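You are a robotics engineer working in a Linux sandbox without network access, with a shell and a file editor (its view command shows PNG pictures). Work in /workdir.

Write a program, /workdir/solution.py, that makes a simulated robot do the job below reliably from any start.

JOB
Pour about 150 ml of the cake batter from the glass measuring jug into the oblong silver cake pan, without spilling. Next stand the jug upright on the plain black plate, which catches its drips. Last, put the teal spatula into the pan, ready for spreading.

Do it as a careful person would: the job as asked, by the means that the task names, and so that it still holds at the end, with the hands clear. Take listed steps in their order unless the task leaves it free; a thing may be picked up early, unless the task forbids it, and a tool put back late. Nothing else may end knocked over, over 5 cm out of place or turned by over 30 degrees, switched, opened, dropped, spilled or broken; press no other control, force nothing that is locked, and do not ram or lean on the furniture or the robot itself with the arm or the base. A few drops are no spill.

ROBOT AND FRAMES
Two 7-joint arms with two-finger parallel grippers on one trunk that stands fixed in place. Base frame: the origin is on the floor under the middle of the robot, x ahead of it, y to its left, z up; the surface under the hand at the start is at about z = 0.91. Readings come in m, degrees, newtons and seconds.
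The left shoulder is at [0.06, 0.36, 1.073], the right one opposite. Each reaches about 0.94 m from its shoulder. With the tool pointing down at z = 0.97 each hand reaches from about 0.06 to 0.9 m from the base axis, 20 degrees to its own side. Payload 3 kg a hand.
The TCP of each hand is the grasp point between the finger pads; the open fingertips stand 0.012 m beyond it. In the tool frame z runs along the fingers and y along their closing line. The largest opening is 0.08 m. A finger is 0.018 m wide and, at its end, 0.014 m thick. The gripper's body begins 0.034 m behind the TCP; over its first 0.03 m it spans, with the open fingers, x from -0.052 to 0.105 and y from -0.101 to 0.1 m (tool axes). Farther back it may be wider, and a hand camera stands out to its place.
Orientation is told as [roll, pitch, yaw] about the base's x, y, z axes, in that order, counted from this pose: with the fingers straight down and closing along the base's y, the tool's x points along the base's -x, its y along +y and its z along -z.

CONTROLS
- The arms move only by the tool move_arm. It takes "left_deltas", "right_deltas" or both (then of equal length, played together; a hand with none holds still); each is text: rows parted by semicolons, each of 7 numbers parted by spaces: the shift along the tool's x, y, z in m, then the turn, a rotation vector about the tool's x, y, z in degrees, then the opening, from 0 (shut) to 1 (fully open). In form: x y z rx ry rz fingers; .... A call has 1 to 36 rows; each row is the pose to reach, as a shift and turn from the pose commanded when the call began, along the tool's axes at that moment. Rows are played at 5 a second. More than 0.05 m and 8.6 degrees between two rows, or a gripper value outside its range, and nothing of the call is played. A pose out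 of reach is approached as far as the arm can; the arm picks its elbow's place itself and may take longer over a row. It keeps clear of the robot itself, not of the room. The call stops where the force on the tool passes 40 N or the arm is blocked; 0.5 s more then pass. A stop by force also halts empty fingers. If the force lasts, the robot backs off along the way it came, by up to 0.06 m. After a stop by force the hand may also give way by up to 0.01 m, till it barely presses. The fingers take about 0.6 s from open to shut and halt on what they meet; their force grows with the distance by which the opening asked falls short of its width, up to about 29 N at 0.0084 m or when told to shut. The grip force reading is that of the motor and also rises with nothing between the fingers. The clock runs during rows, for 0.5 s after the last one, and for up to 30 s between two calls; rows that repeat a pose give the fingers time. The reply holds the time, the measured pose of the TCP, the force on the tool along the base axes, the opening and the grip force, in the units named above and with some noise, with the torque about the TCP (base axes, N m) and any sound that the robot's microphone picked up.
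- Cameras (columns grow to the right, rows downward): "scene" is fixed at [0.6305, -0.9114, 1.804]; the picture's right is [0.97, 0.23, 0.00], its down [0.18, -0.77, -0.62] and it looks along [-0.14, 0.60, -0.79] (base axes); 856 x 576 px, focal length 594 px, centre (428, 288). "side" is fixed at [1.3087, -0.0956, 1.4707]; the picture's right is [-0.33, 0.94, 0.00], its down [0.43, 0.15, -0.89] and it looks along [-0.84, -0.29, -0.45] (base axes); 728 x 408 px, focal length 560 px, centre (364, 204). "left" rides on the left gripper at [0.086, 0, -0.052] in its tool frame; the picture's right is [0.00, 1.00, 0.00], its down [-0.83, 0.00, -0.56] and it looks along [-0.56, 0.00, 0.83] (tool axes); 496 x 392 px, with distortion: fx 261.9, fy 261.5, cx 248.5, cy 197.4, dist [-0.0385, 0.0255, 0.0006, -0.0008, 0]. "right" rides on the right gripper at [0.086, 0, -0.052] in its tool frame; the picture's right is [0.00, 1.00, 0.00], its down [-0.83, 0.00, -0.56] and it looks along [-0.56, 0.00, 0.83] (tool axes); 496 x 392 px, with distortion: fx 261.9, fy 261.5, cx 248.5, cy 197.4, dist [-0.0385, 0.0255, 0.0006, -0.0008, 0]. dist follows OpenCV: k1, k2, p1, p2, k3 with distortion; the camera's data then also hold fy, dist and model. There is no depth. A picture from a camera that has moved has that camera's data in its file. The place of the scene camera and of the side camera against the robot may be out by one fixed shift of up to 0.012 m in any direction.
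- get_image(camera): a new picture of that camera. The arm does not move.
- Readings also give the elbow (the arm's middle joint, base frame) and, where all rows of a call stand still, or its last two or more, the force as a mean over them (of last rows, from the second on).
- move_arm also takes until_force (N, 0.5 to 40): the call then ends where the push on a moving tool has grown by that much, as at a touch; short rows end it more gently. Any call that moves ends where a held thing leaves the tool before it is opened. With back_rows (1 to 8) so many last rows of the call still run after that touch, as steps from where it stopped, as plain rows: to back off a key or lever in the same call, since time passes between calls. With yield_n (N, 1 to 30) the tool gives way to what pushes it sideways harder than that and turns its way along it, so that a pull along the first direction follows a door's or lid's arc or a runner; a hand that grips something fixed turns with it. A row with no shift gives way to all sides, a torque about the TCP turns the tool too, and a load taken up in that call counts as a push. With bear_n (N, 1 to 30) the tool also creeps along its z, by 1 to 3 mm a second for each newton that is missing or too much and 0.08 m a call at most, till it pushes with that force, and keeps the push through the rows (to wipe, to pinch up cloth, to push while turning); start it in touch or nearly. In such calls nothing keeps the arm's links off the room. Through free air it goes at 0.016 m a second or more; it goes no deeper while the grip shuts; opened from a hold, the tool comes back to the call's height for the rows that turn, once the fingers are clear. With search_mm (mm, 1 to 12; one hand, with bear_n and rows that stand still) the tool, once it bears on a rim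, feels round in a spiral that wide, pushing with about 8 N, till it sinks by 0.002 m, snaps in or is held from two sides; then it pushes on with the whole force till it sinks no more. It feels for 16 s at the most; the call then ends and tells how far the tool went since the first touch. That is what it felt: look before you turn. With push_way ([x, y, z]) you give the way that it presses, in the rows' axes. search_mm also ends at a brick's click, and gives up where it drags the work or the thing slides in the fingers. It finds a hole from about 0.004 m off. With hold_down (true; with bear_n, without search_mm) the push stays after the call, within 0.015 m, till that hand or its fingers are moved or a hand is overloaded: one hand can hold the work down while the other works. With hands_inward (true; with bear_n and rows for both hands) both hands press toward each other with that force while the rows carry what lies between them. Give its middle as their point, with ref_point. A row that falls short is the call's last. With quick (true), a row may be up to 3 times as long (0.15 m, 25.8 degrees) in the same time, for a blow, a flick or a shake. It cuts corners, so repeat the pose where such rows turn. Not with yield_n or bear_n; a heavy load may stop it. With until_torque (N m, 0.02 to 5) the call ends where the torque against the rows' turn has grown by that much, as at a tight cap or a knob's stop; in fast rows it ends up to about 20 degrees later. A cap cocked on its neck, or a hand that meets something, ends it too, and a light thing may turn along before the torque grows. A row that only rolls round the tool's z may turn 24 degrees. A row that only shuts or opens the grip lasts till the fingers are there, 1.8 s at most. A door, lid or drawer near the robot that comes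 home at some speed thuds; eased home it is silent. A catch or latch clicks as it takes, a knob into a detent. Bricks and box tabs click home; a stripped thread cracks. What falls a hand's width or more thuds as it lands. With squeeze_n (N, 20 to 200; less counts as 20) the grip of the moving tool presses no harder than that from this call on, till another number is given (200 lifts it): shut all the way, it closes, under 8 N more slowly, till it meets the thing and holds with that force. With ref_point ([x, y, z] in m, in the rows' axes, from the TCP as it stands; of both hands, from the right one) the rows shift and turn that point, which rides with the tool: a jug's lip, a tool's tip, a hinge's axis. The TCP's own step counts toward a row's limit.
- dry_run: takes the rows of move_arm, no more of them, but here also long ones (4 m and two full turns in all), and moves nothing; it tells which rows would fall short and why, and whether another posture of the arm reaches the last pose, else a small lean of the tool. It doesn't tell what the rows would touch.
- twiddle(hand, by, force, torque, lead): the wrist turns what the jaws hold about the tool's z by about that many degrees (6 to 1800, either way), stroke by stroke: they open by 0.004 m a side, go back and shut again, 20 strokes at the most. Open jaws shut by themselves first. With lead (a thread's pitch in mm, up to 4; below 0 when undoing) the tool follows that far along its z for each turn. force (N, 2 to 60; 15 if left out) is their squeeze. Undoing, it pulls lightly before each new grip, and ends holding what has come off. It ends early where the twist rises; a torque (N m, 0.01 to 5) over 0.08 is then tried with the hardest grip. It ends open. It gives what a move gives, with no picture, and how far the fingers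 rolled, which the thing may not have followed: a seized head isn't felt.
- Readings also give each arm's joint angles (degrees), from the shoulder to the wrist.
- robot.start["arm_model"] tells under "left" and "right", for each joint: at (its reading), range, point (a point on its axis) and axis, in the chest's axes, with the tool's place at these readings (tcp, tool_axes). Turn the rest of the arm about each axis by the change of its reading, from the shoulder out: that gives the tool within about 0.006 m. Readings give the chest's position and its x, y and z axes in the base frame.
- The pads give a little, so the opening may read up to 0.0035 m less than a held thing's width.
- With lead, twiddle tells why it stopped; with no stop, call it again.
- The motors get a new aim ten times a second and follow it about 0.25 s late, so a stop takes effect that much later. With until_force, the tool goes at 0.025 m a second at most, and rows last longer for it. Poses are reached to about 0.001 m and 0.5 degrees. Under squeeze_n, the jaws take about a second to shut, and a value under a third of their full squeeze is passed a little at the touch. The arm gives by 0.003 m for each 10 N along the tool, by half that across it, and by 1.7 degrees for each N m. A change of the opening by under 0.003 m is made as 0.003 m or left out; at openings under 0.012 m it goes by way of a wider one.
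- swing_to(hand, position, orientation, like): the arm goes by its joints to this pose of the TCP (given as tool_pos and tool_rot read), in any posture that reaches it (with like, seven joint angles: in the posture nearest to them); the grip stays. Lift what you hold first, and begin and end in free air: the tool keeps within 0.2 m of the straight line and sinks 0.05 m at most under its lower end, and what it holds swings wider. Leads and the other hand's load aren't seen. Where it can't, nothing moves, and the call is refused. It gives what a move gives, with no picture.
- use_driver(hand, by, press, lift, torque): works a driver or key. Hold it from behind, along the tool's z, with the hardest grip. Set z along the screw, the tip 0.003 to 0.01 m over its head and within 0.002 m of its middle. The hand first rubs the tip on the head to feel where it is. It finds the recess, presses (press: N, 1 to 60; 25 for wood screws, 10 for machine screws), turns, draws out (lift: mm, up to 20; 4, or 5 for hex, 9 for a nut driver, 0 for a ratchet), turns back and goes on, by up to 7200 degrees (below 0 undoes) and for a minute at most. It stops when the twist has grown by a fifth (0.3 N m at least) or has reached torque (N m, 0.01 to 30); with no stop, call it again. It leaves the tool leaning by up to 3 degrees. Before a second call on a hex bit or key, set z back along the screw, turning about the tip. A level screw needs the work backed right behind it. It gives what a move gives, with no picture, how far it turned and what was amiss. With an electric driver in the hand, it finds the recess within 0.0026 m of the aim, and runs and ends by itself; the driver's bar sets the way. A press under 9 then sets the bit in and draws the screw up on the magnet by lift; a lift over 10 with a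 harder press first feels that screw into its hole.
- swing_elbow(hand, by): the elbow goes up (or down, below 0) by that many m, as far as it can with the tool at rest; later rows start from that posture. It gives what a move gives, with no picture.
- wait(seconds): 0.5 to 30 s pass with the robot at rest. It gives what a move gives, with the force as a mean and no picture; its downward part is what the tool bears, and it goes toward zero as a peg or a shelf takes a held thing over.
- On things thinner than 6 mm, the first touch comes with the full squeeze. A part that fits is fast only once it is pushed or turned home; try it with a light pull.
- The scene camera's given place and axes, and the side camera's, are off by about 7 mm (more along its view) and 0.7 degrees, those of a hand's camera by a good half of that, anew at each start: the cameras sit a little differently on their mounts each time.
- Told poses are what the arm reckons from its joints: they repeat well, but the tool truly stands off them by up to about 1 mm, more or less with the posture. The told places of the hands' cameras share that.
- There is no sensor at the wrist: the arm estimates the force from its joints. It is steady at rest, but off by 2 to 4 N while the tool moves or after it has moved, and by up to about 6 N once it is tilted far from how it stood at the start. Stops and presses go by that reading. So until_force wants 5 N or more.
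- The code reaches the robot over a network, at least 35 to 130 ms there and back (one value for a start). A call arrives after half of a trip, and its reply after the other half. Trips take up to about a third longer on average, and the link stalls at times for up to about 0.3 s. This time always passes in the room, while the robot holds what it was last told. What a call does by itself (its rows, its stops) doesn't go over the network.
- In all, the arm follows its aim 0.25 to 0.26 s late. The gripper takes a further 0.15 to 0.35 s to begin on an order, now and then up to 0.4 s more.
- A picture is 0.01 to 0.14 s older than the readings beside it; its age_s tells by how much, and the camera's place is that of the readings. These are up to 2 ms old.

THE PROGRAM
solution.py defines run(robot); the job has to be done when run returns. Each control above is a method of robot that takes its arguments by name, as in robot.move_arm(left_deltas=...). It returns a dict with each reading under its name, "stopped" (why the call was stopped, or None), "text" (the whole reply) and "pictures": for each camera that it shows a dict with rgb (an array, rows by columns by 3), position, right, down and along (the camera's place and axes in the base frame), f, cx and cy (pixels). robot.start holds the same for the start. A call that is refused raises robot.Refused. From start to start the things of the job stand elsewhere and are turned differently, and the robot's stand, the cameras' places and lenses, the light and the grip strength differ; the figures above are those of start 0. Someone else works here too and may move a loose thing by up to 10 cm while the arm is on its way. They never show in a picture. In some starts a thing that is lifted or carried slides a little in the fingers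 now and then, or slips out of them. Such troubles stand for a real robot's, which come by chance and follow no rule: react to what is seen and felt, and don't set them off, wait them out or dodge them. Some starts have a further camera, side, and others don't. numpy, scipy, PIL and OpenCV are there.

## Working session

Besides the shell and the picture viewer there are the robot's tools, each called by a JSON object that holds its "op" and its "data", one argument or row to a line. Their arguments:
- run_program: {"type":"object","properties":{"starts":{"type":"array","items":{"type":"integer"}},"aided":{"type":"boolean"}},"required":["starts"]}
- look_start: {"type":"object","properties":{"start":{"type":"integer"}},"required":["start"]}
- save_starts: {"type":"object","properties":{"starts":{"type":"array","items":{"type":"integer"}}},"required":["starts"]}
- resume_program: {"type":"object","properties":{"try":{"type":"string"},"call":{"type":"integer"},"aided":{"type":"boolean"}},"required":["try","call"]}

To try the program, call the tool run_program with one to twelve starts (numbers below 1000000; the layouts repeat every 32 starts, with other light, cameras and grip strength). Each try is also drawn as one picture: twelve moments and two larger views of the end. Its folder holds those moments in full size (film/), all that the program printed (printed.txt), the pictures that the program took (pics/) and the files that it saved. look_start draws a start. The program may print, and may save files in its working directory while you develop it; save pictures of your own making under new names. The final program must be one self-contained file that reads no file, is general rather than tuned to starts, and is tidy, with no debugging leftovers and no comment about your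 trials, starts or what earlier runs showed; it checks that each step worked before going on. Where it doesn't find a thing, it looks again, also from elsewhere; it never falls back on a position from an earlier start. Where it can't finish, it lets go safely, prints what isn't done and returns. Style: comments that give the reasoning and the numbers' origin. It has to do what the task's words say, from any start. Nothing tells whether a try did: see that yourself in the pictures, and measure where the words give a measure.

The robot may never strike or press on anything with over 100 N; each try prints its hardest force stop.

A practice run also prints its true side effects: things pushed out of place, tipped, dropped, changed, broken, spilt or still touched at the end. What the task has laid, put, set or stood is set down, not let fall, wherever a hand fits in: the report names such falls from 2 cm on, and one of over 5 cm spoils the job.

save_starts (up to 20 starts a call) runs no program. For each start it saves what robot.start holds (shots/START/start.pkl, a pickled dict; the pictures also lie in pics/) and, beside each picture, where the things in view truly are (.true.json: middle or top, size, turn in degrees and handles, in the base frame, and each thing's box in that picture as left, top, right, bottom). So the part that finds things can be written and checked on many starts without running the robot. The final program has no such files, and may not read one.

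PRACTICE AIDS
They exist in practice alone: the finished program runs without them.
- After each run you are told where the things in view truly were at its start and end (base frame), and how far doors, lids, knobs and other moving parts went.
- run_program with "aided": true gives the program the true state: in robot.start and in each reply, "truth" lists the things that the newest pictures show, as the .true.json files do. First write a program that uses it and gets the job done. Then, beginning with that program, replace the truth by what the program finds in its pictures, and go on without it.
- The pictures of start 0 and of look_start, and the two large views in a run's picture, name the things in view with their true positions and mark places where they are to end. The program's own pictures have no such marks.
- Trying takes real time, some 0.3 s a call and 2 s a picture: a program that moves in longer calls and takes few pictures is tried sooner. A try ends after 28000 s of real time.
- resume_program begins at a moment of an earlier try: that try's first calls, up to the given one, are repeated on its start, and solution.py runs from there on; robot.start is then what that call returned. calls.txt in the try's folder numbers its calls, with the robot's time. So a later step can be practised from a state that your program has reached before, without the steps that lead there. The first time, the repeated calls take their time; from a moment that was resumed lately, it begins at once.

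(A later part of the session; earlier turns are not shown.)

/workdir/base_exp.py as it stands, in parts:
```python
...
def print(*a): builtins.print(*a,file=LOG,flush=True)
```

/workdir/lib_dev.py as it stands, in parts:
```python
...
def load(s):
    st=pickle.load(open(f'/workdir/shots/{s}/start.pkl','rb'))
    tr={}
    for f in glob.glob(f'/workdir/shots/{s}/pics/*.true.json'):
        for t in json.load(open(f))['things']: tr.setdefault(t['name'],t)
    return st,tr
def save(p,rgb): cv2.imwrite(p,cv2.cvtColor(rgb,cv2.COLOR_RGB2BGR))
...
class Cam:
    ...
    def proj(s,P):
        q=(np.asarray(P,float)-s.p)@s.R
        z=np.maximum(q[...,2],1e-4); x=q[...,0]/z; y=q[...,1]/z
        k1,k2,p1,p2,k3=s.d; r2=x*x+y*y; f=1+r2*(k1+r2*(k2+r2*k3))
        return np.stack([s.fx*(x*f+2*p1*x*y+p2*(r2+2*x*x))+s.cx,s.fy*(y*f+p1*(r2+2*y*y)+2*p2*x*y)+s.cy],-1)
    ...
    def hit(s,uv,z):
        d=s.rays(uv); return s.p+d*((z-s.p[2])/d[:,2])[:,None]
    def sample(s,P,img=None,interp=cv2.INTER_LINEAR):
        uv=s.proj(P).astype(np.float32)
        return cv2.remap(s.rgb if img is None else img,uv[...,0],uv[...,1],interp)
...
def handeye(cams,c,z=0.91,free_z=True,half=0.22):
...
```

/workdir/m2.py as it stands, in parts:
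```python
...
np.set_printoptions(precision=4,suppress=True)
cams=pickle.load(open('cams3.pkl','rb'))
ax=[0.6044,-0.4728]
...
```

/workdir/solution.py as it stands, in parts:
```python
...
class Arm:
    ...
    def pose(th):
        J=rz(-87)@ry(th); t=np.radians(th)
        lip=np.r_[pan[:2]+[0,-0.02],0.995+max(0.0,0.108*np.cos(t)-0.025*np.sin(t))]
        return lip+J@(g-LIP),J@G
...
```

View /workdir/pics/a.png

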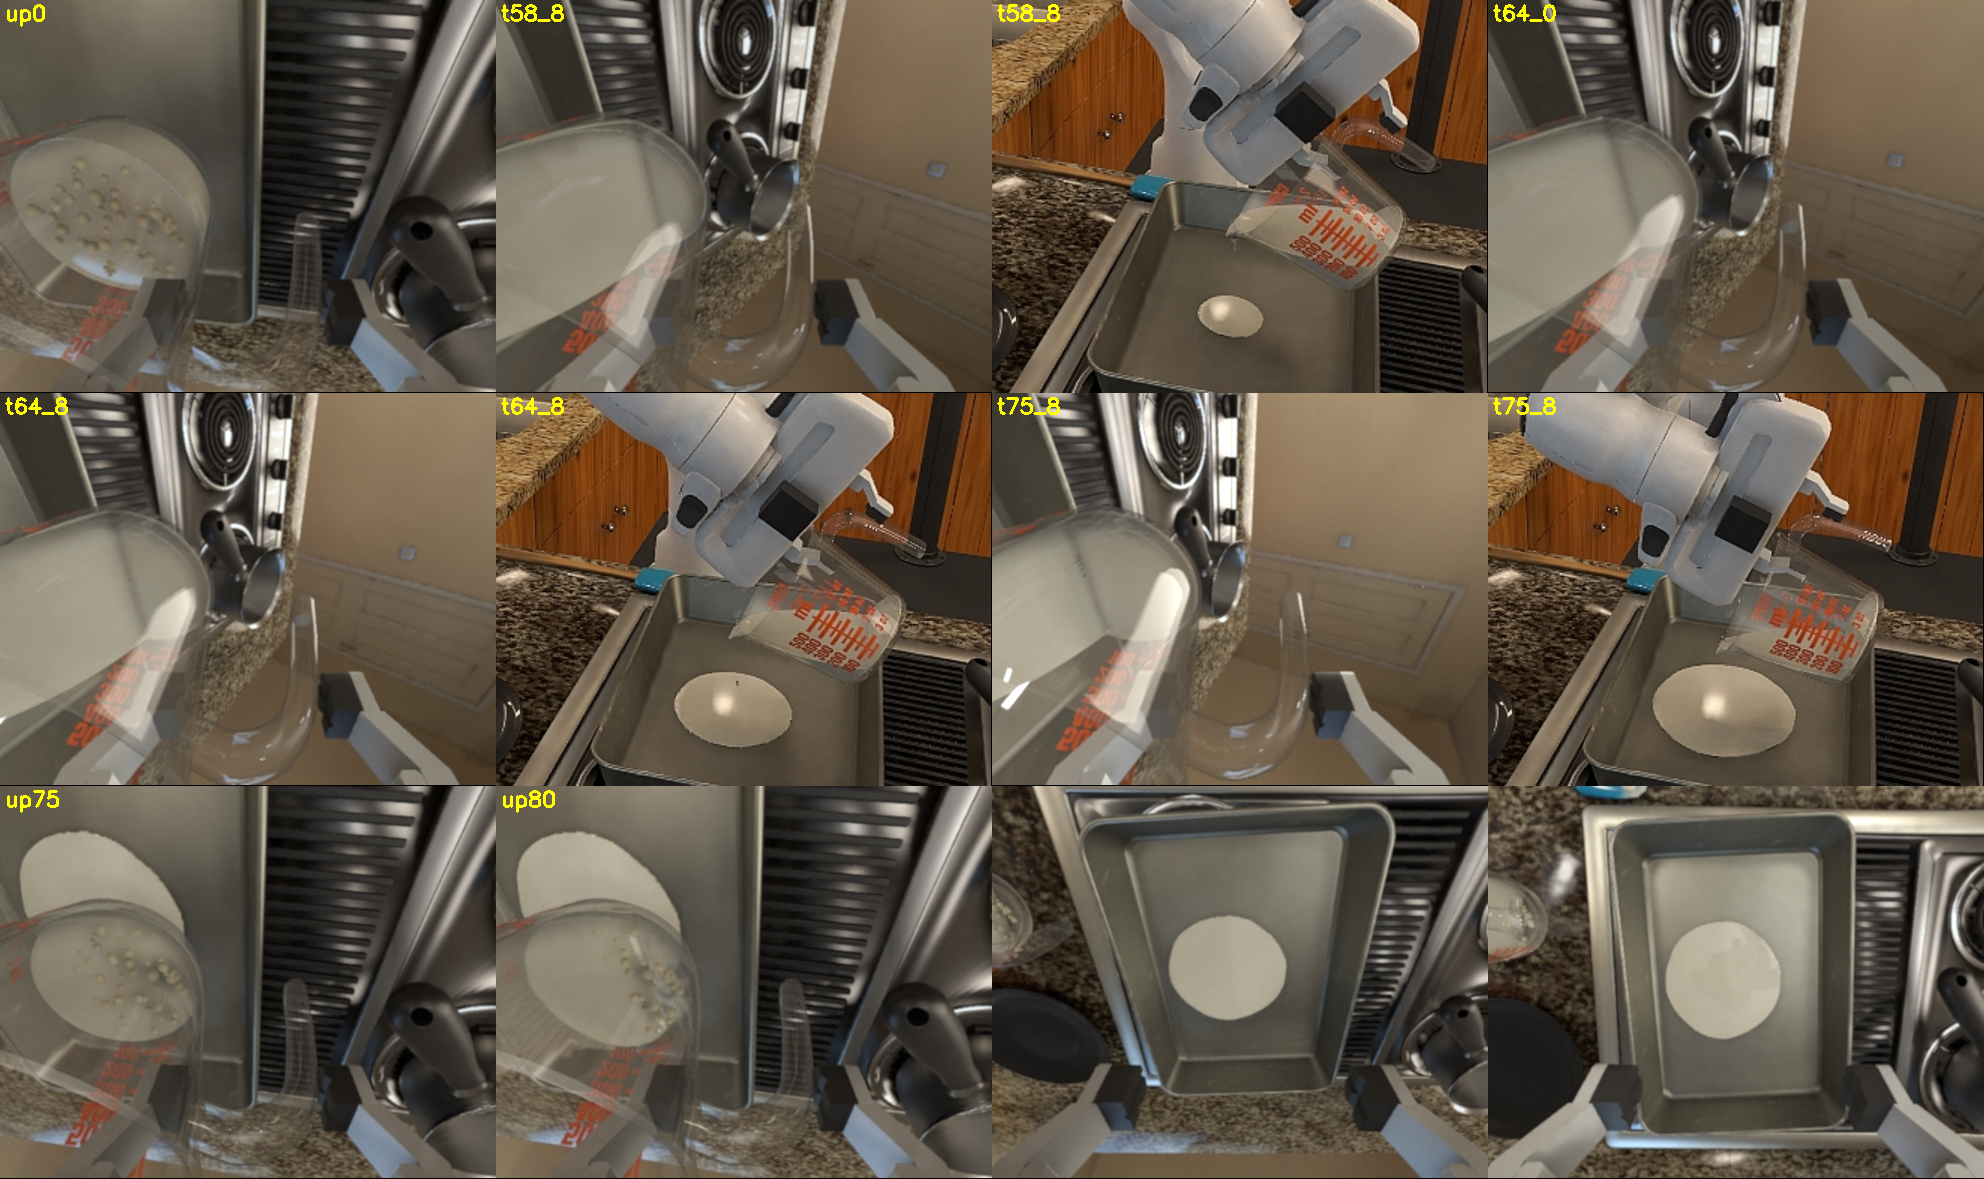

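```bash
cd /workdir; cat > m4.py <<'E'
from lib_dev import *
np.set_printoptions(precision=4,suppress=True,linewidth=150)
th=np.radians(np.arange(0,360,3.))
def edges(cam,c,z,r,w=0.004):
    dr=np.arange(-w,w,0.0002)
    P=np.stack([c[0]+(r+dr[None])*np.cos(th)[:,None],c[1]+(r+dr[None])*np.sin(th)[:,None],np.full((len(th),len(dr)),z)],-1)
    g=cv2.cvtColor(cam.rgb,cv2.COLOR_RGB2GRAY).astype(np.float32)
    s=cam.sample(P,g,cv2.INTER_CUBIC)
    d=-np.gradient(cv2.GaussianBlur(s,(0,0),1.5,sigmaY=0.01),axis=1)
    k=d.argmax(1); ok=d.max(1)>3
    v=np.array(c)-cam.p[:2]; el=(np.cos(th)*v[0]+np.sin(th)*v[1]+r)/(cam.p[2]-z)
    ok&=el>-0.1
    return cam.proj(P[np.arange(len(th)),k])[ok]
def disc(cams,x):
    for it in range(5):
        E=[edges(c,x[:2],x[2],x[3],0.007 if it<3 else 0.002) for c in cams]
        f=lambda x:np.concatenate([np.linalg.norm(c.hit(e,x[2])[:,:2]-x[:2],axis=1)-x[3] for c,e in zip(cams,E) if len(e)])*1000
        r=least_squares(f,x,loss='cauchy',f_scale=.3,x_scale=.001); x=r.x
    return x,np.median(abs(r.fun))
sets=[]
for s in (0,1,3):
    v=pickle.load(open(f'runs/006_start{s}/views.pkl','rb'))
    allc=[(t,Cam(r['pictures']['right']),r) for t,r,l in v if t.startswith('look')]
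    j=[t for t in allc[0][2]['truth'] if 'jug' in t['name']][0]
    he=handeye([c for t,c,r in allc],j['centre'],free_z=False); print(s,he)
    for tag in ('look','look2'):
        cs=[c for t,c,r in allc if t==tag]; j=[t for t in [r for t,c,r in allc if t==tag][0]['truth'] if 'jug' in t['name']][0]
        y=np.radians(j['yaw']); ax=np.array(j['centre'][:2])+0.0168*np.array([np.cos(y),np.sin(y)])
        x,e=disc(cs,np.r_[ax,(0.95,0.048) if tag=='look' else (0.927,0.046)]); print('  ',tag,x,round(e,2),x[:2]-ax)
        sets.append((cs,x,y,he[0]))
sets.append((pickle.load(open('cams3.pkl','rb')),np.array([0.6044,-0.4728,0.9484,0.0483]),np.radians(-91),None))
pickle.dump(sets,open('sets.pkl','wb'))
E
python3 m4.py
cat > m5.py <<'E'
from lib_dev import *
np.set_printoptions(precision=4,suppress=True,linewidth=150)
sets=pickle.load(open('sets.pkl','rb'))
def red(rgb):
    f=rgb.astype(np.float32); return (f[...,0]-f[...,1])/(f.sum(-1)+60)*3
A,Z=np.meshgrid(np.radians(np.arange(-120,180,0.25)),np.arange(0.11,0,-0.00025))
def unwrap(c,x,yaw,r0=0.0476,sl=0.12):
    rr=r0+sl*Z
    P=np.stack([x[0]+rr*np.cos(A+yaw),x[1]+rr*np.sin(A+yaw),0.91+Z],-1)
    N=np.stack([np.cos(A+yaw),np.sin(A+yaw),-0.12+0*A],-1)
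    d=c.p-P; L=np.linalg.norm(d,axis=-1); cs=(d*N).sum(-1)/L
    hid=(cs<0)&(Z<x[2]-0.91+0.001)
    return c.sample(P,red(c.rgb),cv2.INTER_CUBIC),(np.abs(cs)**4*(~hid)/L**2).astype(np.float32)
def tex(k,dy=0,**kw):
    cs,x,y,_=sets[k]; U=[unwrap(c,x,y+dy,**kw) for c in cs]
    return sum(s*w for s,w in U),sum(w for s,w in U)
hp=lambda T:(T-cv2.GaussianBlur(T,(0,0),8)).astype(np.float32)
S,W=tex(6); ref=hp(S/(W+1e-6))[50:270]
dys=[]
for k in range(7):
    S,W=tex(k); m=cv2.matchTemplate(hp(S/(W+1e-6))[50:270],ref[:,20:-20],cv2.TM_CCOEFF_NORMED)[0]; i=m.argmax()
    d=(i-20+(m[i+1]-m[i-1])/2/(2*m[i]-m[i-1]-m[i+1]))*0.25; dys.append(d)
dys=np.array(dys); print(dys); dys-=dys.mean()
for r0,sl in [(0.0476,0.12),(0.047,0.13),(0.0470,0.12),(0.0482,0.12),(0.0464,0.135),(0.047,0.135),(0.0482,0.11)]:
    U=[tex(k,np.radians(dys[k]),r0=r0,sl=sl) for k in range(7)]
    T=sum(u[0] for u in U)/(sum(u[1] for u in U)+1e-6); h=hp(T); print(r0,sl,np.array([h[a:a+70].std() for a in (60,130,200,270,340)]))
U=[tex(k,np.radians(dys[k])) for k in range(7)]
T=sum(u[0] for u in U)/(sum(u[1] for u in U)+1e-6)
np.save('T.npy',T)
im=np.clip((T-0.1)/0.7*255,0,255).astype(np.uint8)
save('pics/a.png',cv2.resize(np.dstack([im]*3),None,fx=1.5,fy=1.5))
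E
python3 m5.py
```

```text
0 (array([-0.0013, -0.0004, -0.0017,  0.0022, -0.0024, -0.0006,  0.    ]), np.float64(0.21347216893957688), 5996)
   look [ 0.5438 -0.4621  0.9503  0.0483] 0.21 [ 0.0006 -0.0014]
   look2 [ 0.5408 -0.4729  0.9313  0.0459] 0.38 [ 0.0005 -0.0032]
1 (array([-0.0023,  0.001 , -0.0085,  0.0018,  0.0108,  0.0106,  0.    ]), np.float64(0.23257235260221165), 16195)
   look [ 0.6384 -0.575   0.9541  0.0492] 0.2 [-0.0007 -0.0013]
   look2 [ 0.6393 -0.5818  0.9314  0.0428] 0.75 [-0.0001 -0.0101]
3 (array([-0.0037,  0.0001, -0.0001,  0.0002, -0.0025, -0.0044,  0.    ]), np.float64(0.25458329179928185), 12830)
   look [ 0.6044 -0.4727  0.948   0.0481] 0.21 [-0.0003  0.0001]
   look2 [ 0.6033 -0.4799  0.9302  0.0461] 0.21 [-0.0011 -0.0011]
[-0.1595 -2.1427 -0.2017 -4.9075 -0.2218 -0.638  -0.    ]
0.0476 0.12 [0.0271 0.037  0.035  0.0283 0.0276]
0.047 0.13 [0.0266 0.0368 0.0352 0.0277 0.0278]
0.047 0.12 [0.0271 0.0368 0.035  0.027  0.0281]
0.0482 0.12 [0.0253 0.0349 0.0324 0.0285 0.0277]
0.0464 0.135 [0.0271 0.0373 0.0354 0.0267 0.0284]
0.047 0.135 [0.0249 0.0356 0.0344 0.028  0.0276]
0.0482 0.11 [0.0273 0.0371 0.0348 0.0287 0.0277]
```

View /workdir/pics/a.png

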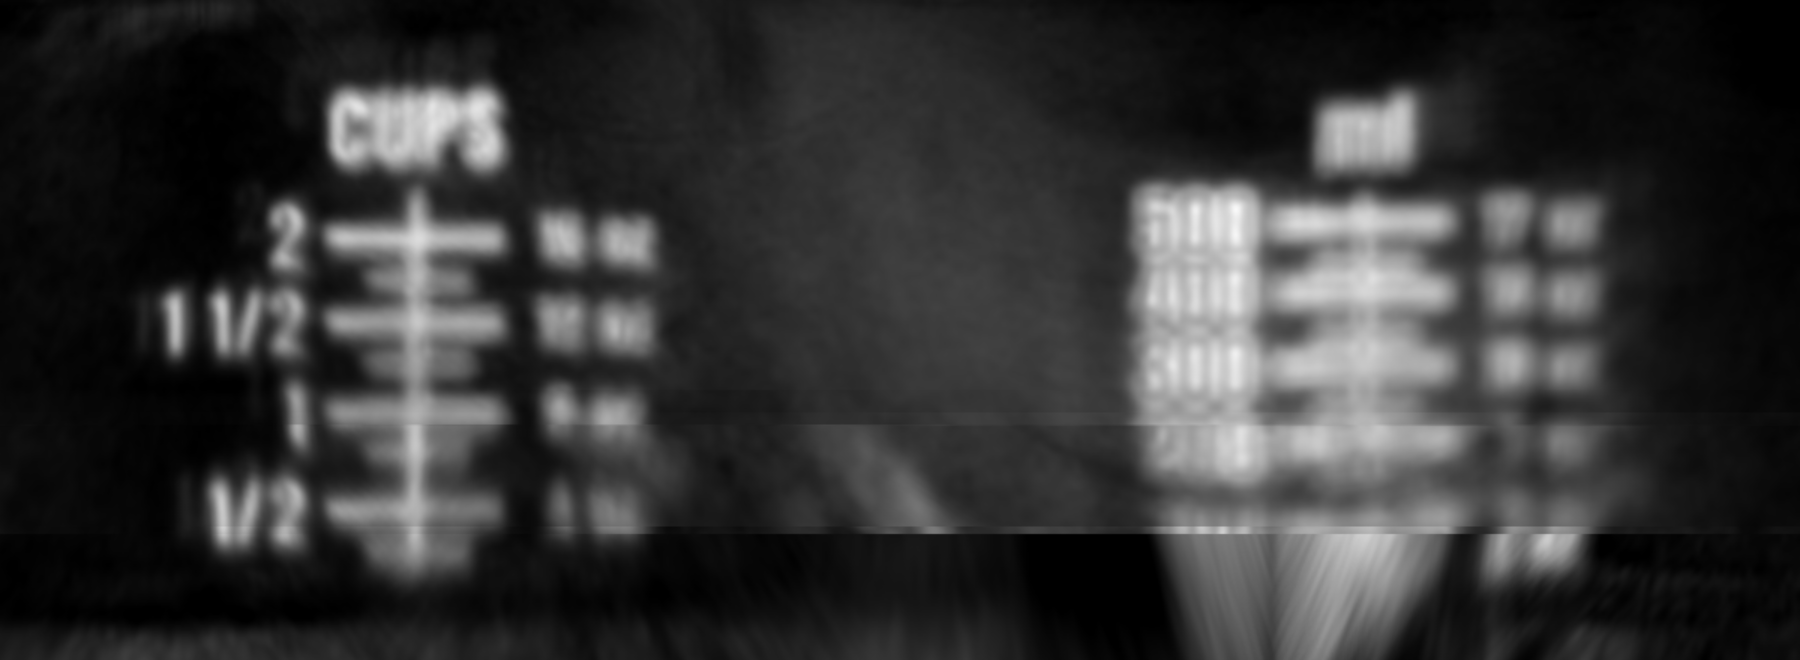

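```bash
mkdir -p /workdir/src; cd /workdir; cat > src/a_head.py <<'E'
"""Pour 150 ml of batter into the cake pan, stand the jug on the black plate, lay the spatula in the pan.

The right hand does the work, and its camera the measuring.  Lengths are in m, angles in degrees
and volumes in ml.  The things' shapes were measured in pictures; their places are always looked up.
"""
import cv2
import numpy as np
from scipy.optimize import least_squares
from scipy.spatial.transform import Rotation

WANTED_ML = 150.0
COUNTER_Z = 0.91                            # from the task
UP = np.array([0.0, 0.0, 1.0])
TOOL_DOWN = np.diag([-1.0, 1.0, -1.0])      # the tool's axes at orientation [0, 0, 0]
CAMERA_AT = np.array([0.086, 0.0, -0.052])  # the hand camera's place and line of sight, in tool axes
CAMERA_ALONG = np.array([-0.562, 0.0, 0.827])


class Trouble(Exception):
    """A step can't be finished."""


# ---------------------------------------------------------------- geometry

def turn(axis, degrees):
    return Rotation.from_euler(axis, degrees, degrees=True).as_matrix()


def heading(vector):
    return np.degrees(np.arctan2(vector[1], vector[0]))


def wrap(angle, middle=0.0):
    return (angle - middle + 180) % 360 - 180 + middle


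class Pose:
    """A place p and axes R.  Poses chain with @ and carry points when called."""

    def __init__(self, p=(0, 0, 0), R=np.eye(3)):
        self.p, self.R = np.array(p, float), np.array(R, float)

    def __matmul__(self, other):
        return Pose(self(other.p), self.R @ other.R)

    def __call__(self, points):
        return np.asarray(points, float) @ self.R.T + self.p

    def inverse(self):
        return Pose(-self.R.T @ self.p, self.R.T)

    def shifted(self, by):
        return Pose(self.p + by, self.R)

    def nudged(self, step):
        """Shifted by step[:3] and turned by the rotation vector step[3:] (radians), in its own axes."""
        return self @ Pose(step[:3], Rotation.from_rotvec(step[3:6]).as_matrix())

    @property
    def yaw(self):
        return heading(self.R[:, 0])

    @property
    def tilt(self):
        return np.degrees(np.arccos(min(1.0, self.R[2, 2])))


def level_pose(x, y, z, yaw):
    return Pose((x, y, z), turn('z', yaw))


def angle_between(a, b):
    return np.degrees(Rotation.from_matrix(a.R.T @ b.R).magnitude())


E
cat > src/b_view.py <<'E'
# ---------------------------------------------------------------- pictures

def blur(image, sigma):
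    return cv2.GaussianBlur(image, (0, 0), sigma)


class View:
    """One picture with its camera.  A hand camera's view also knows the tool's pose and the opening."""

    def __init__(self, picture, opening=None, mount=np.zeros(6)):
        self.rgb = picture['rgb'].astype(np.float32)
        self.grey = self.rgb.mean(axis=2)
        self.focal = np.array([picture['f'], picture.get('fy', picture['f'])])
        self.centre = np.array([picture['cx'], picture['cy']])
        self.dist = np.array(picture.get('dist', np.zeros(5)), float)
        u, _, vt = np.linalg.svd(np.array([picture[k] for k in ('right', 'down', 'along')], float).T)
        self.told = Pose(picture['position'], u @ vt)
        self.correct(mount)
        self.clear = np.ones_like(self.grey)
        if opening is not None:
            axes = np.array([[0, 1, 0], np.cross(CAMERA_ALONG, [0, 1, 0]), CAMERA_ALONG]).T
            self.tool = self.told @ Pose(CAMERA_AT, axes).inverse()
            self.mask_fingers(opening)

    def correct(self, mount):
        self.pose = self.told.nudged(mount)

    def mask_fingers(self, opening):
        """Pad and shank as boxes (x, y from the pad's face, z), 3 mm larger than they are."""
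        for side in (-1, 1):
            for half, outer, top, tip in ((0.012, 0.018, -0.010, 0.016), (0.014, 0.031, -0.040, -0.004)):
                corners = [(x, side * (opening / 2 + y), z)
                           for x in (-half, half) for y in (-0.004, outer) for z in (top, tip)]
                hull = cv2.convexHull(self.project(self.tool(corners)).astype(np.int32))
                cv2.fillConvexPoly(self.clear, hull, 0)

    def project(self, points):
        q = (points - self.pose.p) @ self.pose.R
        depth = np.maximum(q[..., 2], 0.01)
        x, y = np.clip(q[..., 0] / depth, -2, 2), np.clip(q[..., 1] / depth, -2, 2)
        k1, k2, p1, p2, k3 = self.dist
        r2 = x * x + y * y
        radial = 1 + r2 * (k1 + r2 * (k2 + r2 * k3))
        bent = np.stack([x * radial + 2 * p1 * x * y + p2 * (r2 + 2 * x * x),
                         y * radial + 2 * p2 * x * y + p1 * (r2 + 2 * y * y)], axis=-1)
        return bent * self.focal + self.centre

    def on_plane(self, pixels, z):
        """Where the pixels' rays meet the level plane at height z."""
        flat = ((pixels - self.centre) / self.focal).reshape(-1, 1, 2)
        flat = cv2.undistortPoints(flat, np.eye(3), self.dist).reshape(-1, 2)
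        rays = np.c_[flat, np.ones(len(flat))] @ self.pose.R.T
        return self.pose.p + rays * ((z - self.pose.p[2]) / rays[:, 2:])

    def sample(self, image, points):
        """The image's values at a two-dimensional array of points in the room; 0 outside the picture."""
        pixels = self.project(points).astype(np.float32)
        return cv2.remap(image, pixels[..., 0], pixels[..., 1], cv2.INTER_LINEAR)

    def sees(self, points):
        return self.sample(self.clear, points) > 0.99


def plan_grid(middle, half, z, step):
    """Points of a level square.  Sampling a view there gives a plan: rows along x, columns along y."""
    ticks = np.arange(-half, half, step)
    x, y = np.meshgrid(middle[0] + ticks, middle[1] + ticks, indexing='ij')
    return np.stack([x, y, np.full_like(x, z)], axis=-1)


def calibrate_mount(views, middle):
    """The hand camera's offset on its mount, and the median misfit.

    The camera sits several mm off its told place, too much for a finger that goes into a jug.  The
    offset is the one with which the granite's specks fall on the same spots in all views.
    """
    grid = plan_grid(middle, 0.2, COUNTER_Z, 0.001)
    sift, found = cv2.SIFT_create(1200), []
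    for view in views:
        plan = np.clip(view.sample(view.grey, grid) * 1.5, 0, 255).astype(np.uint8)
        seen = cv2.erode(view.sees(grid).astype(np.uint8), np.ones((9, 9), np.uint8))
        keys, words = sift.detectAndCompute(plan, seen)
        if len(keys) > 20:
            spots = grid[0, 0] + 0.001 * np.array([(key.pt[1], key.pt[0], 0) for key in keys])
            found.append((view, spots, words, view.project(spots)))
    pairs = []
    for i, (a, spots_a, words_a, pixels_a) in enumerate(found):
        for b, spots_b, words_b, pixels_b in found[:i]:
            same = np.array([(m.queryIdx, m.trainIdx) for m, n in cv2.BFMatcher().knnMatch(words_a, words_b, k=2)
                             if m.distance < 0.7 * n.distance
                             and np.linalg.norm(spots_a[m.queryIdx] - spots_b[m.trainIdx]) < 0.025])
            if len(same) > 10:
                pairs.append((a, pixels_a[same[:, 0]], b, pixels_b[same[:, 1]]))
    if len(pairs) < 3:
        return None, np.inf

    def misfit(mount):
        for view in views:
            view.correct(mount)
        gaps = [(a.on_plane(pa, COUNTER_Z) - b.on_plane(pb, COUNTER_Z))[:, :2].ravel() for a, pa, b, pb in pairs]
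        return np.concatenate(gaps + [0.1 * mount])

    fit = least_squares(misfit, np.zeros(6), loss='cauchy', f_scale=0.0005, x_scale=0.001)
    return fit.x, np.median(np.abs(misfit(fit.x)))


def peak(values):
    """Index of each row's largest value, between samples by a parabola, and that value."""
    rows, k = np.arange(len(values)), np.clip(values.argmax(axis=1), 1, values.shape[1] - 2)
    before, top, after = values[rows, k - 1], values[rows, k], values[rows, k + 1]
    return k + np.clip((after - before) / np.maximum(2 * (2 * top - before - after), 1e-9), -1, 1), top


def best_spots(score, grid, count, apart):
    """The places of the highest separate peaks of a plan."""
    score, spots = score.copy(), []
    for _ in range(count):
        best = np.unravel_index(score.argmax(), score.shape)
        if score[best] <= 0:
            break
        spots.append(grid[best])
        score[np.linalg.norm(grid - grid[best], axis=-1) < apart] = 0
    return spots


def around(plan, radius, count=16):
    """For each cell of a plan, its values at points on a circle (radius in cells) around that cell."""
    return np.array([cv2.warpAffine(plan, np.array([[1, 0, radius * np.cos(a)], [0, 1, radius * np.sin(a)]]),
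                                    plan.shape[::-1]) for a in np.arange(count) * 2 * np.pi / count])


E
cat > src/c_jug.py <<'E'
# ---------------------------------------------------------------- the jug

# The jug's frame: origin under the middle of its foot, x toward the spout, z up.  Its wall is a cone.
JUG_FLARE = 0.125                       # growth of the radius with height
JUG_OUTER, JUG_INNER = 0.0472, 0.0435   # the wall's radii, carried down to z = 0
JUG_FLOOR = 0.005
JUG_LIP = np.array([0.071, 0.0, 0.108])

# Clear glass hardly shows, so the jug is tracked by its two red scales.  For each: its bearing from
# the spout, the heights of its long and short bars, and its lettering as boxes (from and to in degrees
# beside the spine, middle height and half height in mm).
JUG_SCALES = (
    (-49.4, (24.6, 41.6, 56.1, 70.2), (16.5, 33.8, 49.2, 63.1),
     [(-14.6, 15.0, 88.6, 6.5), (-24.0, -18.4, 70.2, 5.3), (-41.4, -38.4, 56.1, 5.3), (-33.4, -18.4, 56.1, 5.3),
      (-21.4, -18.0, 41.6, 5.3), (-34.2, -18.8, 24.6, 5.3)]
     + [(a, b, z, 4.0) for z in (56.1, 70.2) for a, b in ((20.4, 27.8), (30.8, 39.4))]
     + [(a, b, z, 4.0) for z in (24.6, 41.6) for a, b in ((21.4, 26.2), (29.2, 38.0))]),
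    (108.2, (20.0, 35.2, 48.8, 61.0, 72.8), (12.0, 27.8, 42.2, 55.0, 67.0),
     [(-7.8, 8.4, 87.0, 6.2), (-34.5, -17.8, 20.0, 5.6)]
     + [(-38.2, -17.4, z, 5.6) for z in (35.2, 48.8, 61.0, 72.8)]
     + [(a, b, z, 4.0) for z in (48.8, 61.0, 72.8) for a, b in ((20.0, 27.8), (30.0, 38.8))]
     + [(a, b, z, 4.0) for z in (20.0, 35.2) for a, b in ((20.6, 25.4), (28.0, 37.0))]))


def jug_ink():
    """The red print as points 0.5 mm apart: their places, outward normals and inked areas."""
    bearing, z = np.meshgrid(np.arange(-180, 180, 0.5), np.arange(5, 100, 0.5))
    ink = np.zeros_like(z)
    for spine, long_bars, short_bars, letters in JUG_SCALES:
        strokes = ([(-15.3, 15.3, h, 1.8) for h in long_bars] + [(-9.3, 9.3, h, 1.1) for h in short_bars]
                   + [(-1.1, 1.1, 45.0, 33.0)])
        for boxes, cover in ((letters, 0.75), (strokes, 1.0)):
            for a, b, h, half in boxes:
                inside = (bearing >= spine + a) & (bearing <= spine + b)
                ink = np.maximum(ink, cover * inside * np.clip((half - abs(z - h)) / 0.5 + 0.5, 0, 1))
    bearing, z, ink = np.radians(bearing[ink > 0]), z[ink > 0] / 1000, ink[ink > 0]
    radius = JUG_OUTER + JUG_FLARE * z
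    normals = np.c_[np.cos(bearing), np.sin(bearing), np.full_like(z, -JUG_FLARE)]
    return np.c_[normals[:, :2] * radius[:, None], z], normals, ink * radius * np.radians(0.5) * 0.0005


INK_POINTS, INK_NORMALS, INK_AREAS = jug_ink()


def volume(depth):
    """What the jug holds when the batter stands at this height on its axis."""
    cube = lambda z: (JUG_INNER + JUG_FLARE * z) ** 3
    return 1e6 * np.pi * (cube(depth) - cube(JUG_FLOOR)) / (3 * JUG_FLARE)


def redness(view):
    return (view.rgb[..., 0] - view.rgb[..., 1]) / (view.grey + 20)


def ink_in_view(view, jug, depth, every=1):
    """Pixels and projected areas of the ink that the batter doesn't hide; which of it is on the near wall."""
    points = jug(INK_POINTS[::every])
    sight = view.pose.p - points
    facing = np.sum(sight * (INK_NORMALS[::every] @ jug.R.T), axis=1)
    shown = (facing > 0) | (points[:, 2] > jug((0, 0, depth))[2])
    distance = np.maximum(-sight @ view.pose.R[:, 2], 0.02)
    area = INK_AREAS[::every] * every * shown * np.abs(facing) * view.focal[0] ** 2 / distance ** 3
    return view.project(points), area, facing > 0


class PrintMatch:
    """Compares a view with the print as it would look, both cut to detail of the strokes' size."""

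    def __init__(self, view, jug, depth, sigma):
        self.view, self.depth, self.sigma = view, depth, sigma
        pixels = ink_in_view(view, jug, depth, 7)[0]
        size = np.array(view.grey.shape[::-1])
        self.corner = np.clip(pixels.min(axis=0) - 25, 0, size - 8).astype(int)
        far = np.clip(pixels.max(axis=0) + 25, self.corner + 8, size).astype(int)
        window = np.s_[self.corner[1]:far[1], self.corner[0]:far[0]]
        self.clear = view.clear[window]
        self.seen = self.detail(blur(redness(view)[window], sigma))
        self.used = (blur(sum(self.draw(jug)), 2 + sigma) > 0.03) & (self.clear > 0)

    def detail(self, image):
        wide = 3 + 2 * self.sigma
        return image - blur(image * self.clear, wide) / (blur(self.clear, wide) + 1e-6)

    def draw(self, jug):
        """The share of each pixel that ink covers, on the near and on the far wall."""
        pixels, area, near = ink_in_view(self.view, jug, self.depth)
        height, width = self.clear.shape
        pixels = pixels - self.corner
        inside = np.all((pixels >= 0) & (pixels < (width - 1, height - 1)), axis=1)
        cell, part = pixels[inside].astype(int), pixels[inside] % 1
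        index = (near[inside] * height + cell[:, 1]) * width + cell[:, 0]
        total = sum(np.bincount(index + dx + dy * width,
                                area[inside] * abs(1 - dx - part[:, 0]) * abs(1 - dy - part[:, 1]), 2 * height * width)
                    for dx in (0, 1) for dy in (0, 1))
        return total.reshape(2, height, width).astype(np.float32)

    def compare(self, jug):
        """The misfit at each pixel, and the share of the view's detail that the print explains."""
        seen = self.seen[self.used]
        if len(seen) < 100:
            return np.zeros(len(seen)), 0.0
        # The camera smears colour by about a pixel.  Far ink is paler, so each wall gets its own gain.
        drawn = np.array([self.detail(blur(wall, np.hypot(self.sigma, 1.0)))[self.used] for wall in self.draw(jug)])
        gains = np.maximum(np.linalg.solve(drawn @ drawn.T + 1e-2 * np.eye(2), drawn @ seen), 0)
        misfit = (seen - gains @ drawn) / seen.std()
        return misfit, 1 - np.mean(misfit ** 2)


def fit_print(views, place, depth, spread, sigmas=(2.5, 0.7)):
    """Lay the print onto the views.  place(step, view) is the jug's pose for a step from the first guess,
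    spread how large that step's parts may be expected to be.  Gives the step and the match (0 to 1)."""
    spread = np.array(spread)
    step, match = np.zeros(len(spread)), 0.0
    for sigma in sigmas:
        matches = [PrintMatch(view, place(step * spread, view), depth, sigma) for view in views]

        def misfit(x):
            # Neighbouring pixels err alike, so about 100 of them count as one measurement.
            return np.concatenate([0.1 * m.compare(place(x * spread, m.view))[0] for m in matches] + [x])

        def slopes(x):
            here = misfit(x)
            return np.array([(misfit(x + 0.02 * e) - here) / 0.02 for e in np.eye(len(x))]).T

        step = least_squares(misfit, step, slopes, loss='soft_l1', f_scale=0.3, max_nfev=10, xtol=1e-3, ftol=1e-4).x
        match = np.mean([m.compare(place(step * spread, m.view))[1] for m in matches])
    return step * spread, match


def surface_edge(jug, depths):
    """The batter's edge (bearing by depth by xyz) for a level surface that cuts the axis at these heights."""
    bearing = np.radians(np.arange(0, 360, 3.0))[:, None]
    lean = (jug.R[2, 0] * np.cos(bearing) + jug.R[2, 1] * np.sin(bearing)) / jug.R[2, 2]
    z = (depths - JUG_INNER * lean) / (1 + JUG_FLARE * lean)
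    radius = JUG_INNER + JUG_FLARE * z
    return jug(np.stack([radius * np.cos(bearing), radius * np.sin(bearing), z], axis=-1))


def edge_contrast(view, jug, depths):
    """How much brighter the view is just inside that edge than just outside, and where this counts.

    Only the stretch with no batter behind it counts: on the near side the surface meets the batter's flank.
    """
    edge = surface_edge(jug, depths)
    out = edge - jug(np.outer(depths, UP))
    out /= np.linalg.norm(out, axis=-1, keepdims=True)
    sight = edge - view.pose.p
    pixel = np.linalg.norm(sight, axis=-1, keepdims=True) / view.focal[0]
    # Green tells pale batter from the red print as well as from a dark ground.
    green = np.log(blur(view.rgb[..., 1], 0.6) + 15)
    inner, outer = edge - 1.3 * pixel * out, edge + 1.3 * pixel * out
    counts = view.sees(inner) & view.sees(outer) & (np.sum(sight * out, axis=-1) > 0)
    return (view.sample(green, inner) - view.sample(green, outer)) * counts, counts


def read_depth(views, jugs, low=0.007, high=0.080):
    """The height of the batter on the jug's axis, and the share of its edge that shows there."""
    depths = np.arange(low, high, 0.0002)
    contrast, counts = (np.concatenate(part) for part in
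                        zip(*[edge_contrast(view, jug, depths) for view, jug in zip(views, jugs)]))
    score = (np.tanh(contrast / 0.15).sum(axis=0) / (counts.sum(axis=0) + 10)).astype(np.float32)
    best = blur(score[None], 2)[0].argmax()
    near = slice(max(best - 12, 0), best + 13)
    rows = counts[:, near].all(axis=1) & (contrast[:, near].max(axis=1) > 0.05)
    if rows.sum() < 8:
        return depths[best], 0.0
    index = np.median(peak(contrast[rows, near])[0])
    return depths[near][0] + 0.0002 * index, np.mean(contrast[counts[:, best], best] > 0.05)


E
cat > build.sh <<'E'
#!/bin/bash
cd /workdir; cat src/[a-z]_*.py > ${1:-sol.py}
E
chmod +x build.sh; ./build.sh
cat > t1.py <<'E'
import pickle,sys,time
from sol import *
from lib_dev import save,grid
np.set_printoptions(precision=1,suppress=True,linewidth=150)
for s,slant,z0 in ((0,7,.077),(1,4,.077),(3,9.5,.076)):
    v=pickle.load(open(f'runs/006_start{s}/views.pkl','rb'))
    V=[(t,View(r['pictures']['right'],l['right_gripper_width']),[x for x in r['truth'] if 'jug' in x['name']],l) for t,r,l in v if 'right' in r['pictures']]
    looks=[x[1] for x in V if x[0]=='look']; j=V[0][2][0]
    mount,e=calibrate_mount(looks,j['centre']); print(s,mount*1000,e*1000)
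    for x in V: x[1].correct(mount)
    for tag in ('look','look2'):
        looks=[x[1] for x in V if x[0]==tag]; j=[x for x in V if x[0]==tag][0][2][0]
        J=level_pose(*j['centre'][:2],0.91,j['yaw'])@Pose((0.0168,0,0))
        pl=lambda st,view=None:J.nudged(np.r_[st[:2],0,0,0,st[2]])
        d=0.04 if tag=='look' else 0.02
        st,m=fit_print(looks,pl,d,(0.004,0.004,0.05)); d,q=read_depth(looks,[pl(st)]*6)
        print(tag,st*[1000,1000,57.3],round(m,2),'depth',round(d*1000,2),round(volume(d),1),round(q,2),np.array([read_depth([w],[pl(st)])[0]*1000 for w in looks]))
        if tag=='look': J0=pl(st); d0=d
    H=None; d=d0
    for t,w,j,l in V:
        if t in('look','look2','pan','at') or t.endswith('_0'): continue
        if H is None: H=w.tool.inverse()@J0
        t0=time.time()
        pl=lambda st,view:view.tool@H@Pose((-0.05,0,0.08)).nudged(st)@Pose((0.05,0,-0.08))
        st,m=fit_print([w],pl,d,(0.0015,0.0015,0.005,0.03,0.08,0.02),(4,2,0.7)); J=pl(st,w); H=w.tool.inverse()@J
        q=0
        if t[0]!='t': d,q=read_depth([w],[J])
        err=(J((-0.0168,0,0.0555))-j[0]['centre'])*1000
        print('  ',t,st*[1000,1000,1000,57.3,57.3,57.3],'m %.2f tilt %.1f/%d'%(m,J.tilt,j[0]['tilt']),err,'d %.1f V %.0f q %.2f'%(d*1000,volume(d),q))
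E
python3 t1.py
```

```text
0 [-0.8 -0.4 -1.8  2.1 -4.   0.6] 0.20238298115438091
look [ 1.4  0.7 -0.3] 0.59 depth 40.28 238.1 0.98 [40.1 40.4 40.1 40.2 40.5 40.4]
look2 [ 1.4  0.8 -1.2] 0.58 depth 22.41 111.8 0.59 [22.6 22.4 24.3 21.   7.   7.4]
   shut [ 0.8 -0.8  1.6 -2.2  2.8 -0.1] m 0.60 tilt 3.7/0 [-1.1  0.2  0.5] d 41.6 V 248 q 0.92
   lift [ 0.1  0.  -0.3  0.1  0.1  0.2] m 0.49 tilt 4.2/0 [-1.1  0.2 -0.1] d 41.7 V 249 q 0.98
   up0 [ 0.4 -0.  -0.4  0.3 -0.3  0.1] m 0.52 tilt 3.9/0 [-1.1  0.2 -0.5] d 41.5 V 247 q 0.92
   t50_8 [-0.  -0.2 -0.3  0.4 -1.  -0.1] m 0.87 tilt 51.7/50 [-0.6 -0.4 -0.3] d 41.5 V 247 q 0.00
   up50 [ 0.   0.1 -0.2 -0.2  0.2  0.1] m 0.67 tilt 3.8/0 [-0.3 -0.2 -0.5] d 44.9 V 273 q 0.76
   t58_8 [-0.  -0.1 -6.   0.  -2.4 -0. ] m 0.83 tilt 57.5/56 [-0.2  0.5 -0.9] d 44.9 V 273 q 0.00
   up58 [-0.7 -0.4  0.5  0.5 -0.5 -0. ] m 0.46 tilt 3.5/2 [-0.6  0.2  0.5] d 42.1 V 251 q 0.75
   t64_8 [-0.   0.1 -0.7 -0.2 -0.3 -0. ] m 0.83 tilt 62.8/62 [-1.1  0.2  0.2] d 42.1 V 251 q 0.00
   up64 [-0.1  0.1  1.2 -0.7  1.6 -0.1] m 0.37 tilt 4.1/2 [-0.7  0.7  0.4] d 33.6 V 189 q 0.78
   t70_8 [ 0.1 -0.1 -0.6  0.5 -0.7  0.1] m 0.77 tilt 69.5/68 [-1.   0.6  0.3] d 33.6 V 189 q 0.00
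   up70 [-1.1 -0.7  3.1  1.  -0.1 -0.6] m 0.51 tilt 4.1/2 [-1.6  1.5  3.3] d 24.0 V 122 q 0.59
   t75_8 [-0.3  0.3 -3.  -0.6 -3.4  0.2] m 0.75 tilt 71.3/71 [-0.7 -1.   1.4] d 24.0 V 122 q 0.00
   up75 [-0.7 -0.7  0.4  0.6 -2.5  0.2] m 0.55 tilt 7.7/7 [-1.2  1.2  3.1] d 24.4 V 125 q 0.55
   t80_8 [-0.1  0.2 -1.8 -0.5 -0.2  0.1] m 0.76 tilt 73.3/73 [-1.5 -0.7  1.4] d 24.4 V 125 q 0.00
   up80 [-0.5 -0.5  1.1  0.6 -0.4 -0. ] m 0.52 tilt 8.4/7 [-1.5  1.3  3. ] d 25.0 V 129 q 0.60
   down [-0.3 -0.4  0.2 -0.3  0.1  0.3] m 0.55 tilt 8.7/7 [-1.2  1.7  2.9] d 25.0 V 130 q 0.66
1 [-2.2  1.3 -9.   2.3 10.6 11.5] 0.22573388949082007
look [ 1.2 -0.6 -0.4] 0.59 depth 44.9 272.7 1.0 [44.9 44.  45.3 44.7 45.3 45. ]
look2 [ 0.8 -0.5 -1. ] 0.55 depth 7.63 16.2 0.52 [26.  27.1 25.   7.4  7.   7. ]
   shut [ 0.2 -0.3  0.4 -1.4 -0.7 -0.1] m 0.77 tilt 2.0/0 [-1.2 -0.9  1.4] d 44.8 V 272 q 1.00
   lift [-0.4  0.2 -1.7 -0.3  3.9 -0. ] m 0.65 tilt 4.3/3 [-2.   0.1  1.7] d 42.7 V 256 q 0.87
   up0 [ 0.  -0.5  1.2  1.2  0.2  0.2] m 0.68 tilt 4.1/3 [-2.1  0.2  3. ] d 41.8 V 249 q 0.81
   t50_8 [-0.  -0.1 -0.6  0.1 -0.6 -0. ] m 0.86 tilt 52.8/53 [-1.7 -1.9  2.2] d 41.8 V 249 q 0.00
   up50 [ 0.2 -0.2  0.6  0.5  0.6  0.2] m 0.65 tilt 4.6/4 [-1.5  0.1  3.8] d 43.6 V 263 q 0.85
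   t58_8 [-0.1  0.  -1.  -0.2 -0.4  0.1] m 0.86 tilt 60.9/61 [-2.1 -2.2  2.2] d 43.6 V 263 q 0.00
   up58 [ 0.2 -0.   0.3  0.2 -0.   0.1] m 0.62 tilt 4.5/4 [-1.9 -0.6  3.2] d 30.7 V 169 q 0.82
   t64_8 [ 0.  -0.  -0.2 -0.2  0.5  0.2] m 0.78 tilt 67.3/67 [-1.7 -2.2  1.1] d 30.7 V 169 q 0.00
   up64 [ 0.2 -0.1  2.1  0.2  0.8 -0.3] m 0.51 tilt 5.8/4 [-2.  -0.6  3.9] d 22.2 V 110 q 0.75
   t70_8 [-0.1  0.3 -1.2 -0.3 -0.3 -0.1] m 0.76 tilt 74.1/73 [-1.4 -2.5  1.2] d 22.2 V 110 q 0.00
   up70 [-0.1 -0.4  1.   0.5 -0.   0.1] m 0.45 tilt 5.9/4 [-2.4  0.2  4.2] d 14.5 V 60 q 0.52
   t75_8 [-0.2  0.3 -1.1 -0.3 -0.5 -0.2] m 0.69 tilt 78.5/78 [-1.3 -2.6  1.9] d 14.5 V 60 q 0.00
   up75 [ 0.1 -0.3  1.1  0.2  0.3  0.2] m 0.45 tilt 6.0/4 [-1.9 -0.   4.2] d 23.1 V 116 q 0.55
   t80_8 [ 0.   0.   0.3 -0.   0.8 -0.1] m 0.62 tilt 84.7/83 [-2.1 -4.1  1.8] d 23.1 V 116 q 0.00
   up80 [-0.3 -0.2 -0.3  0.  -0.9  0.2] m 0.48 tilt 6.1/3 [-2.4  0.1  4.6] d 67.2 V 451 q 0.70
   down [-0.2  0.2 -1.8 -0.9 -0.8 -0.1] m 0.76 tilt 5.4/2 [-2.1  0.   2.5] d 24.1 V 123 q 0.57
3 [-3.7  0.1  1.1  0.8 -2.8 -3.5] 0.23862491282855558
look [-0.3 -0.3 -0.3] 0.61 depth 37.6 218.4 0.97 [38.  37.7 37.1 37.7 37.8 37.2]
look2 [-0.  -1.1 -0.5] 0.64 depth 20.92 101.9 0.55 [21.  20.  22.5 17.1  7.5 65.9]
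   shut [ 1.   1.4 -2.  -1.7  0.2 -0.4] m 0.67 tilt 2.1/0 [ 0.2  1.3 -1.6] d 39.5 V 233 q 0.96
   lift [-0.2 -0.2 -0.4 -0.4 -0.1 -0.2] m 0.53 tilt 2.6/0 [ 0.4  1.7 -1.8] d 39.9 V 235 q 0.95
   up0 [ 0.8  0.2  0.2  0.2  0.3 -0. ] m 0.57 tilt 2.7/1 [-0.4  1.2 -2.5] d 39.5 V 232 q 0.89
   t50_8 [-0.  -0.2 -0.1  0.3 -1.4 -0.1] m 0.83 tilt 48.5/48 [ 0.   2.5 -1.4] d 39.5 V 232 q 0.00
   up50 [ 0.  -0.  -1.6  0.6  0.5 -0.3] m 0.54 tilt 2.9/2 [-0.7  1.5  0.1] d 44.0 V 266 q 0.70
   t58_8 [-0.2  0.1 -2.4 -0.3 -1.5  0.1] m 0.85 tilt 55.6/55 [-0.6  1.6 -0.6] d 44.0 V 266 q 0.00
   up58 [ 0.  -0.   0.7 -0.1  0.8  0.1] m 0.54 tilt 3.7/2 [-0.   1.3 -0.9] d 43.9 V 265 q 0.67
   t64_8 [-0.1 -0.1 -1.5  0.  -1.1  0.2] m 0.86 tilt 61.3/61 [-0.1  2.3 -0.8] d 43.9 V 265 q 0.00
   up64 [-0.  -0.1  1.   0.   0.6 -0.1] m 0.44 tilt 4.3/2 [-0.   0.6 -1.9] d 34.6 V 196 q 0.73
   t70_8 [-0.  -0.  -1.3  0.  -0.8  0.2] m 0.80 tilt 67.2/67 [ 0.   2.5 -0.5] d 34.6 V 196 q 0.00
   up70 [-0.1 -0.2  2.   0.5  0.6 -0.4] m 0.48 tilt 4.6/3 [-0.7  1.6 -0.4] d 26.8 V 141 q 0.68
   t75_8 [-0.1  0.2 -1.2 -0.4 -0.5  0. ] m 0.72 tilt 72.4/72 [0.  2.4 0.2] d 26.8 V 141 q 0.00
   up75 [ 0.2 -0.2  1.7  0.5  0.6 -0.2] m 0.47 tilt 4.9/3 [ 0.2  1.7 -0.6] d 20.4 V 99 q 0.58
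   t80_8 [-0.1  0.3 -0.9 -0.6 -0.2  0. ] m 0.66 tilt 77.7/77 [0.3 2.2 0.5] d 20.4 V 99 q 0.00
   up80 [ 0.1 -0.3  0.3  0.6 -0.4  0.1] m 0.46 tilt 5.4/3 [ 0.3  1.5 -1. ] d 23.3 V 118 q 0.66
   down [-0.6 -0.  -0.7 -0.8 -0.2  0.1] m 0.55 tilt 5.9/3 [-0.1  1.4 -1. ] d 23.7 V 120 q 0.78
```

```bash
cd /workdir; cat > viz.py <<'E'
from sol import *
from lib_dev import save,grid
def overlay(w,J,d,crop=None,k=2.4,text=''):
    x0,y0,x1,y1=crop or (0,80,260,392)
    im=cv2.resize(np.clip(w.rgb[y0:y1,x0:x1]*1.25,0,255).astype(np.uint8),None,fx=k,fy=k,interpolation=cv2.INTER_CUBIC)
    f=lambda uv:((uv-(x0,y0)+0.5)*k-0.5)
    for spine,lb,sb,letters in JUG_SCALES:
        for a,b,h,half in letters+[(-15.3,15.3,h,1.8) for h in lb]:
            A=np.radians(spine+np.r_[np.linspace(a,b,5),np.linspace(b,a,5)]); z=np.r_[[h-half]*5,[h+half]*5]/1000; r=JUG_OUTER+JUG_FLARE*z
            cv2.polylines(im,[(f(w.project(J(np.c_[r*np.cos(A),r*np.sin(A),z])))*16).astype(np.int32)],True,(0,255,255),1,cv2.LINE_AA,4)
    for p in f(w.project(surface_edge(J,np.array([d]))[::2,0])): cv2.circle(im,(int(p[0]),int(p[1])),1,(0,0,255),-1)
    cv2.putText(im,text,(5,20),0,.6,(255,255,0),2)
    return im
E
cat > t2.py <<'E'
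import pickle
from viz import *
ims=[]
s=3
v=pickle.load(open(f'runs/006_start{s}/views.pkl','rb'))
V=[(t,View(r['pictures']['right'],l['right_gripper_width']),[x for x in r['truth'] if 'jug' in x['name']],l) for t,r,l in v if 'right' in r['pictures']]
for x in V: x[1].correct(np.array([-3.7,0.1,-0.1,0.2,-2.5,-4.4])/1000)
for t,w,j,l in V:
    j=j and j[0]
    if t=='shut':
        J=level_pose(*j['centre'][:2],0.91,j['yaw'])@Pose((0.0168,0,0)); ims.append(overlay(w,J,0.038,text='shut true pose')); H=w.tool.inverse()@J
    if t in('up50','up70','t64_8'):
        ims.append(cv2.resize(np.clip(w.rgb[80:,:260]*1.25,0,255).astype(np.uint8),None,fx=2.4,fy=2.4,interpolation=cv2.INTER_CUBIC))
L=[x for x in V if x[0]=='look2']
for i in (2,4):
    ims.append(cv2.resize(np.clip(L[i][1].rgb[60:320,140:357]*1.25,0,255).astype(np.uint8),None,fx=2.88,fy=2.88,interpolation=cv2.INTER_CUBIC))
save('pics/a.png',grid(ims,3))
E
python3 t2.py
```

```text
(no output)
```

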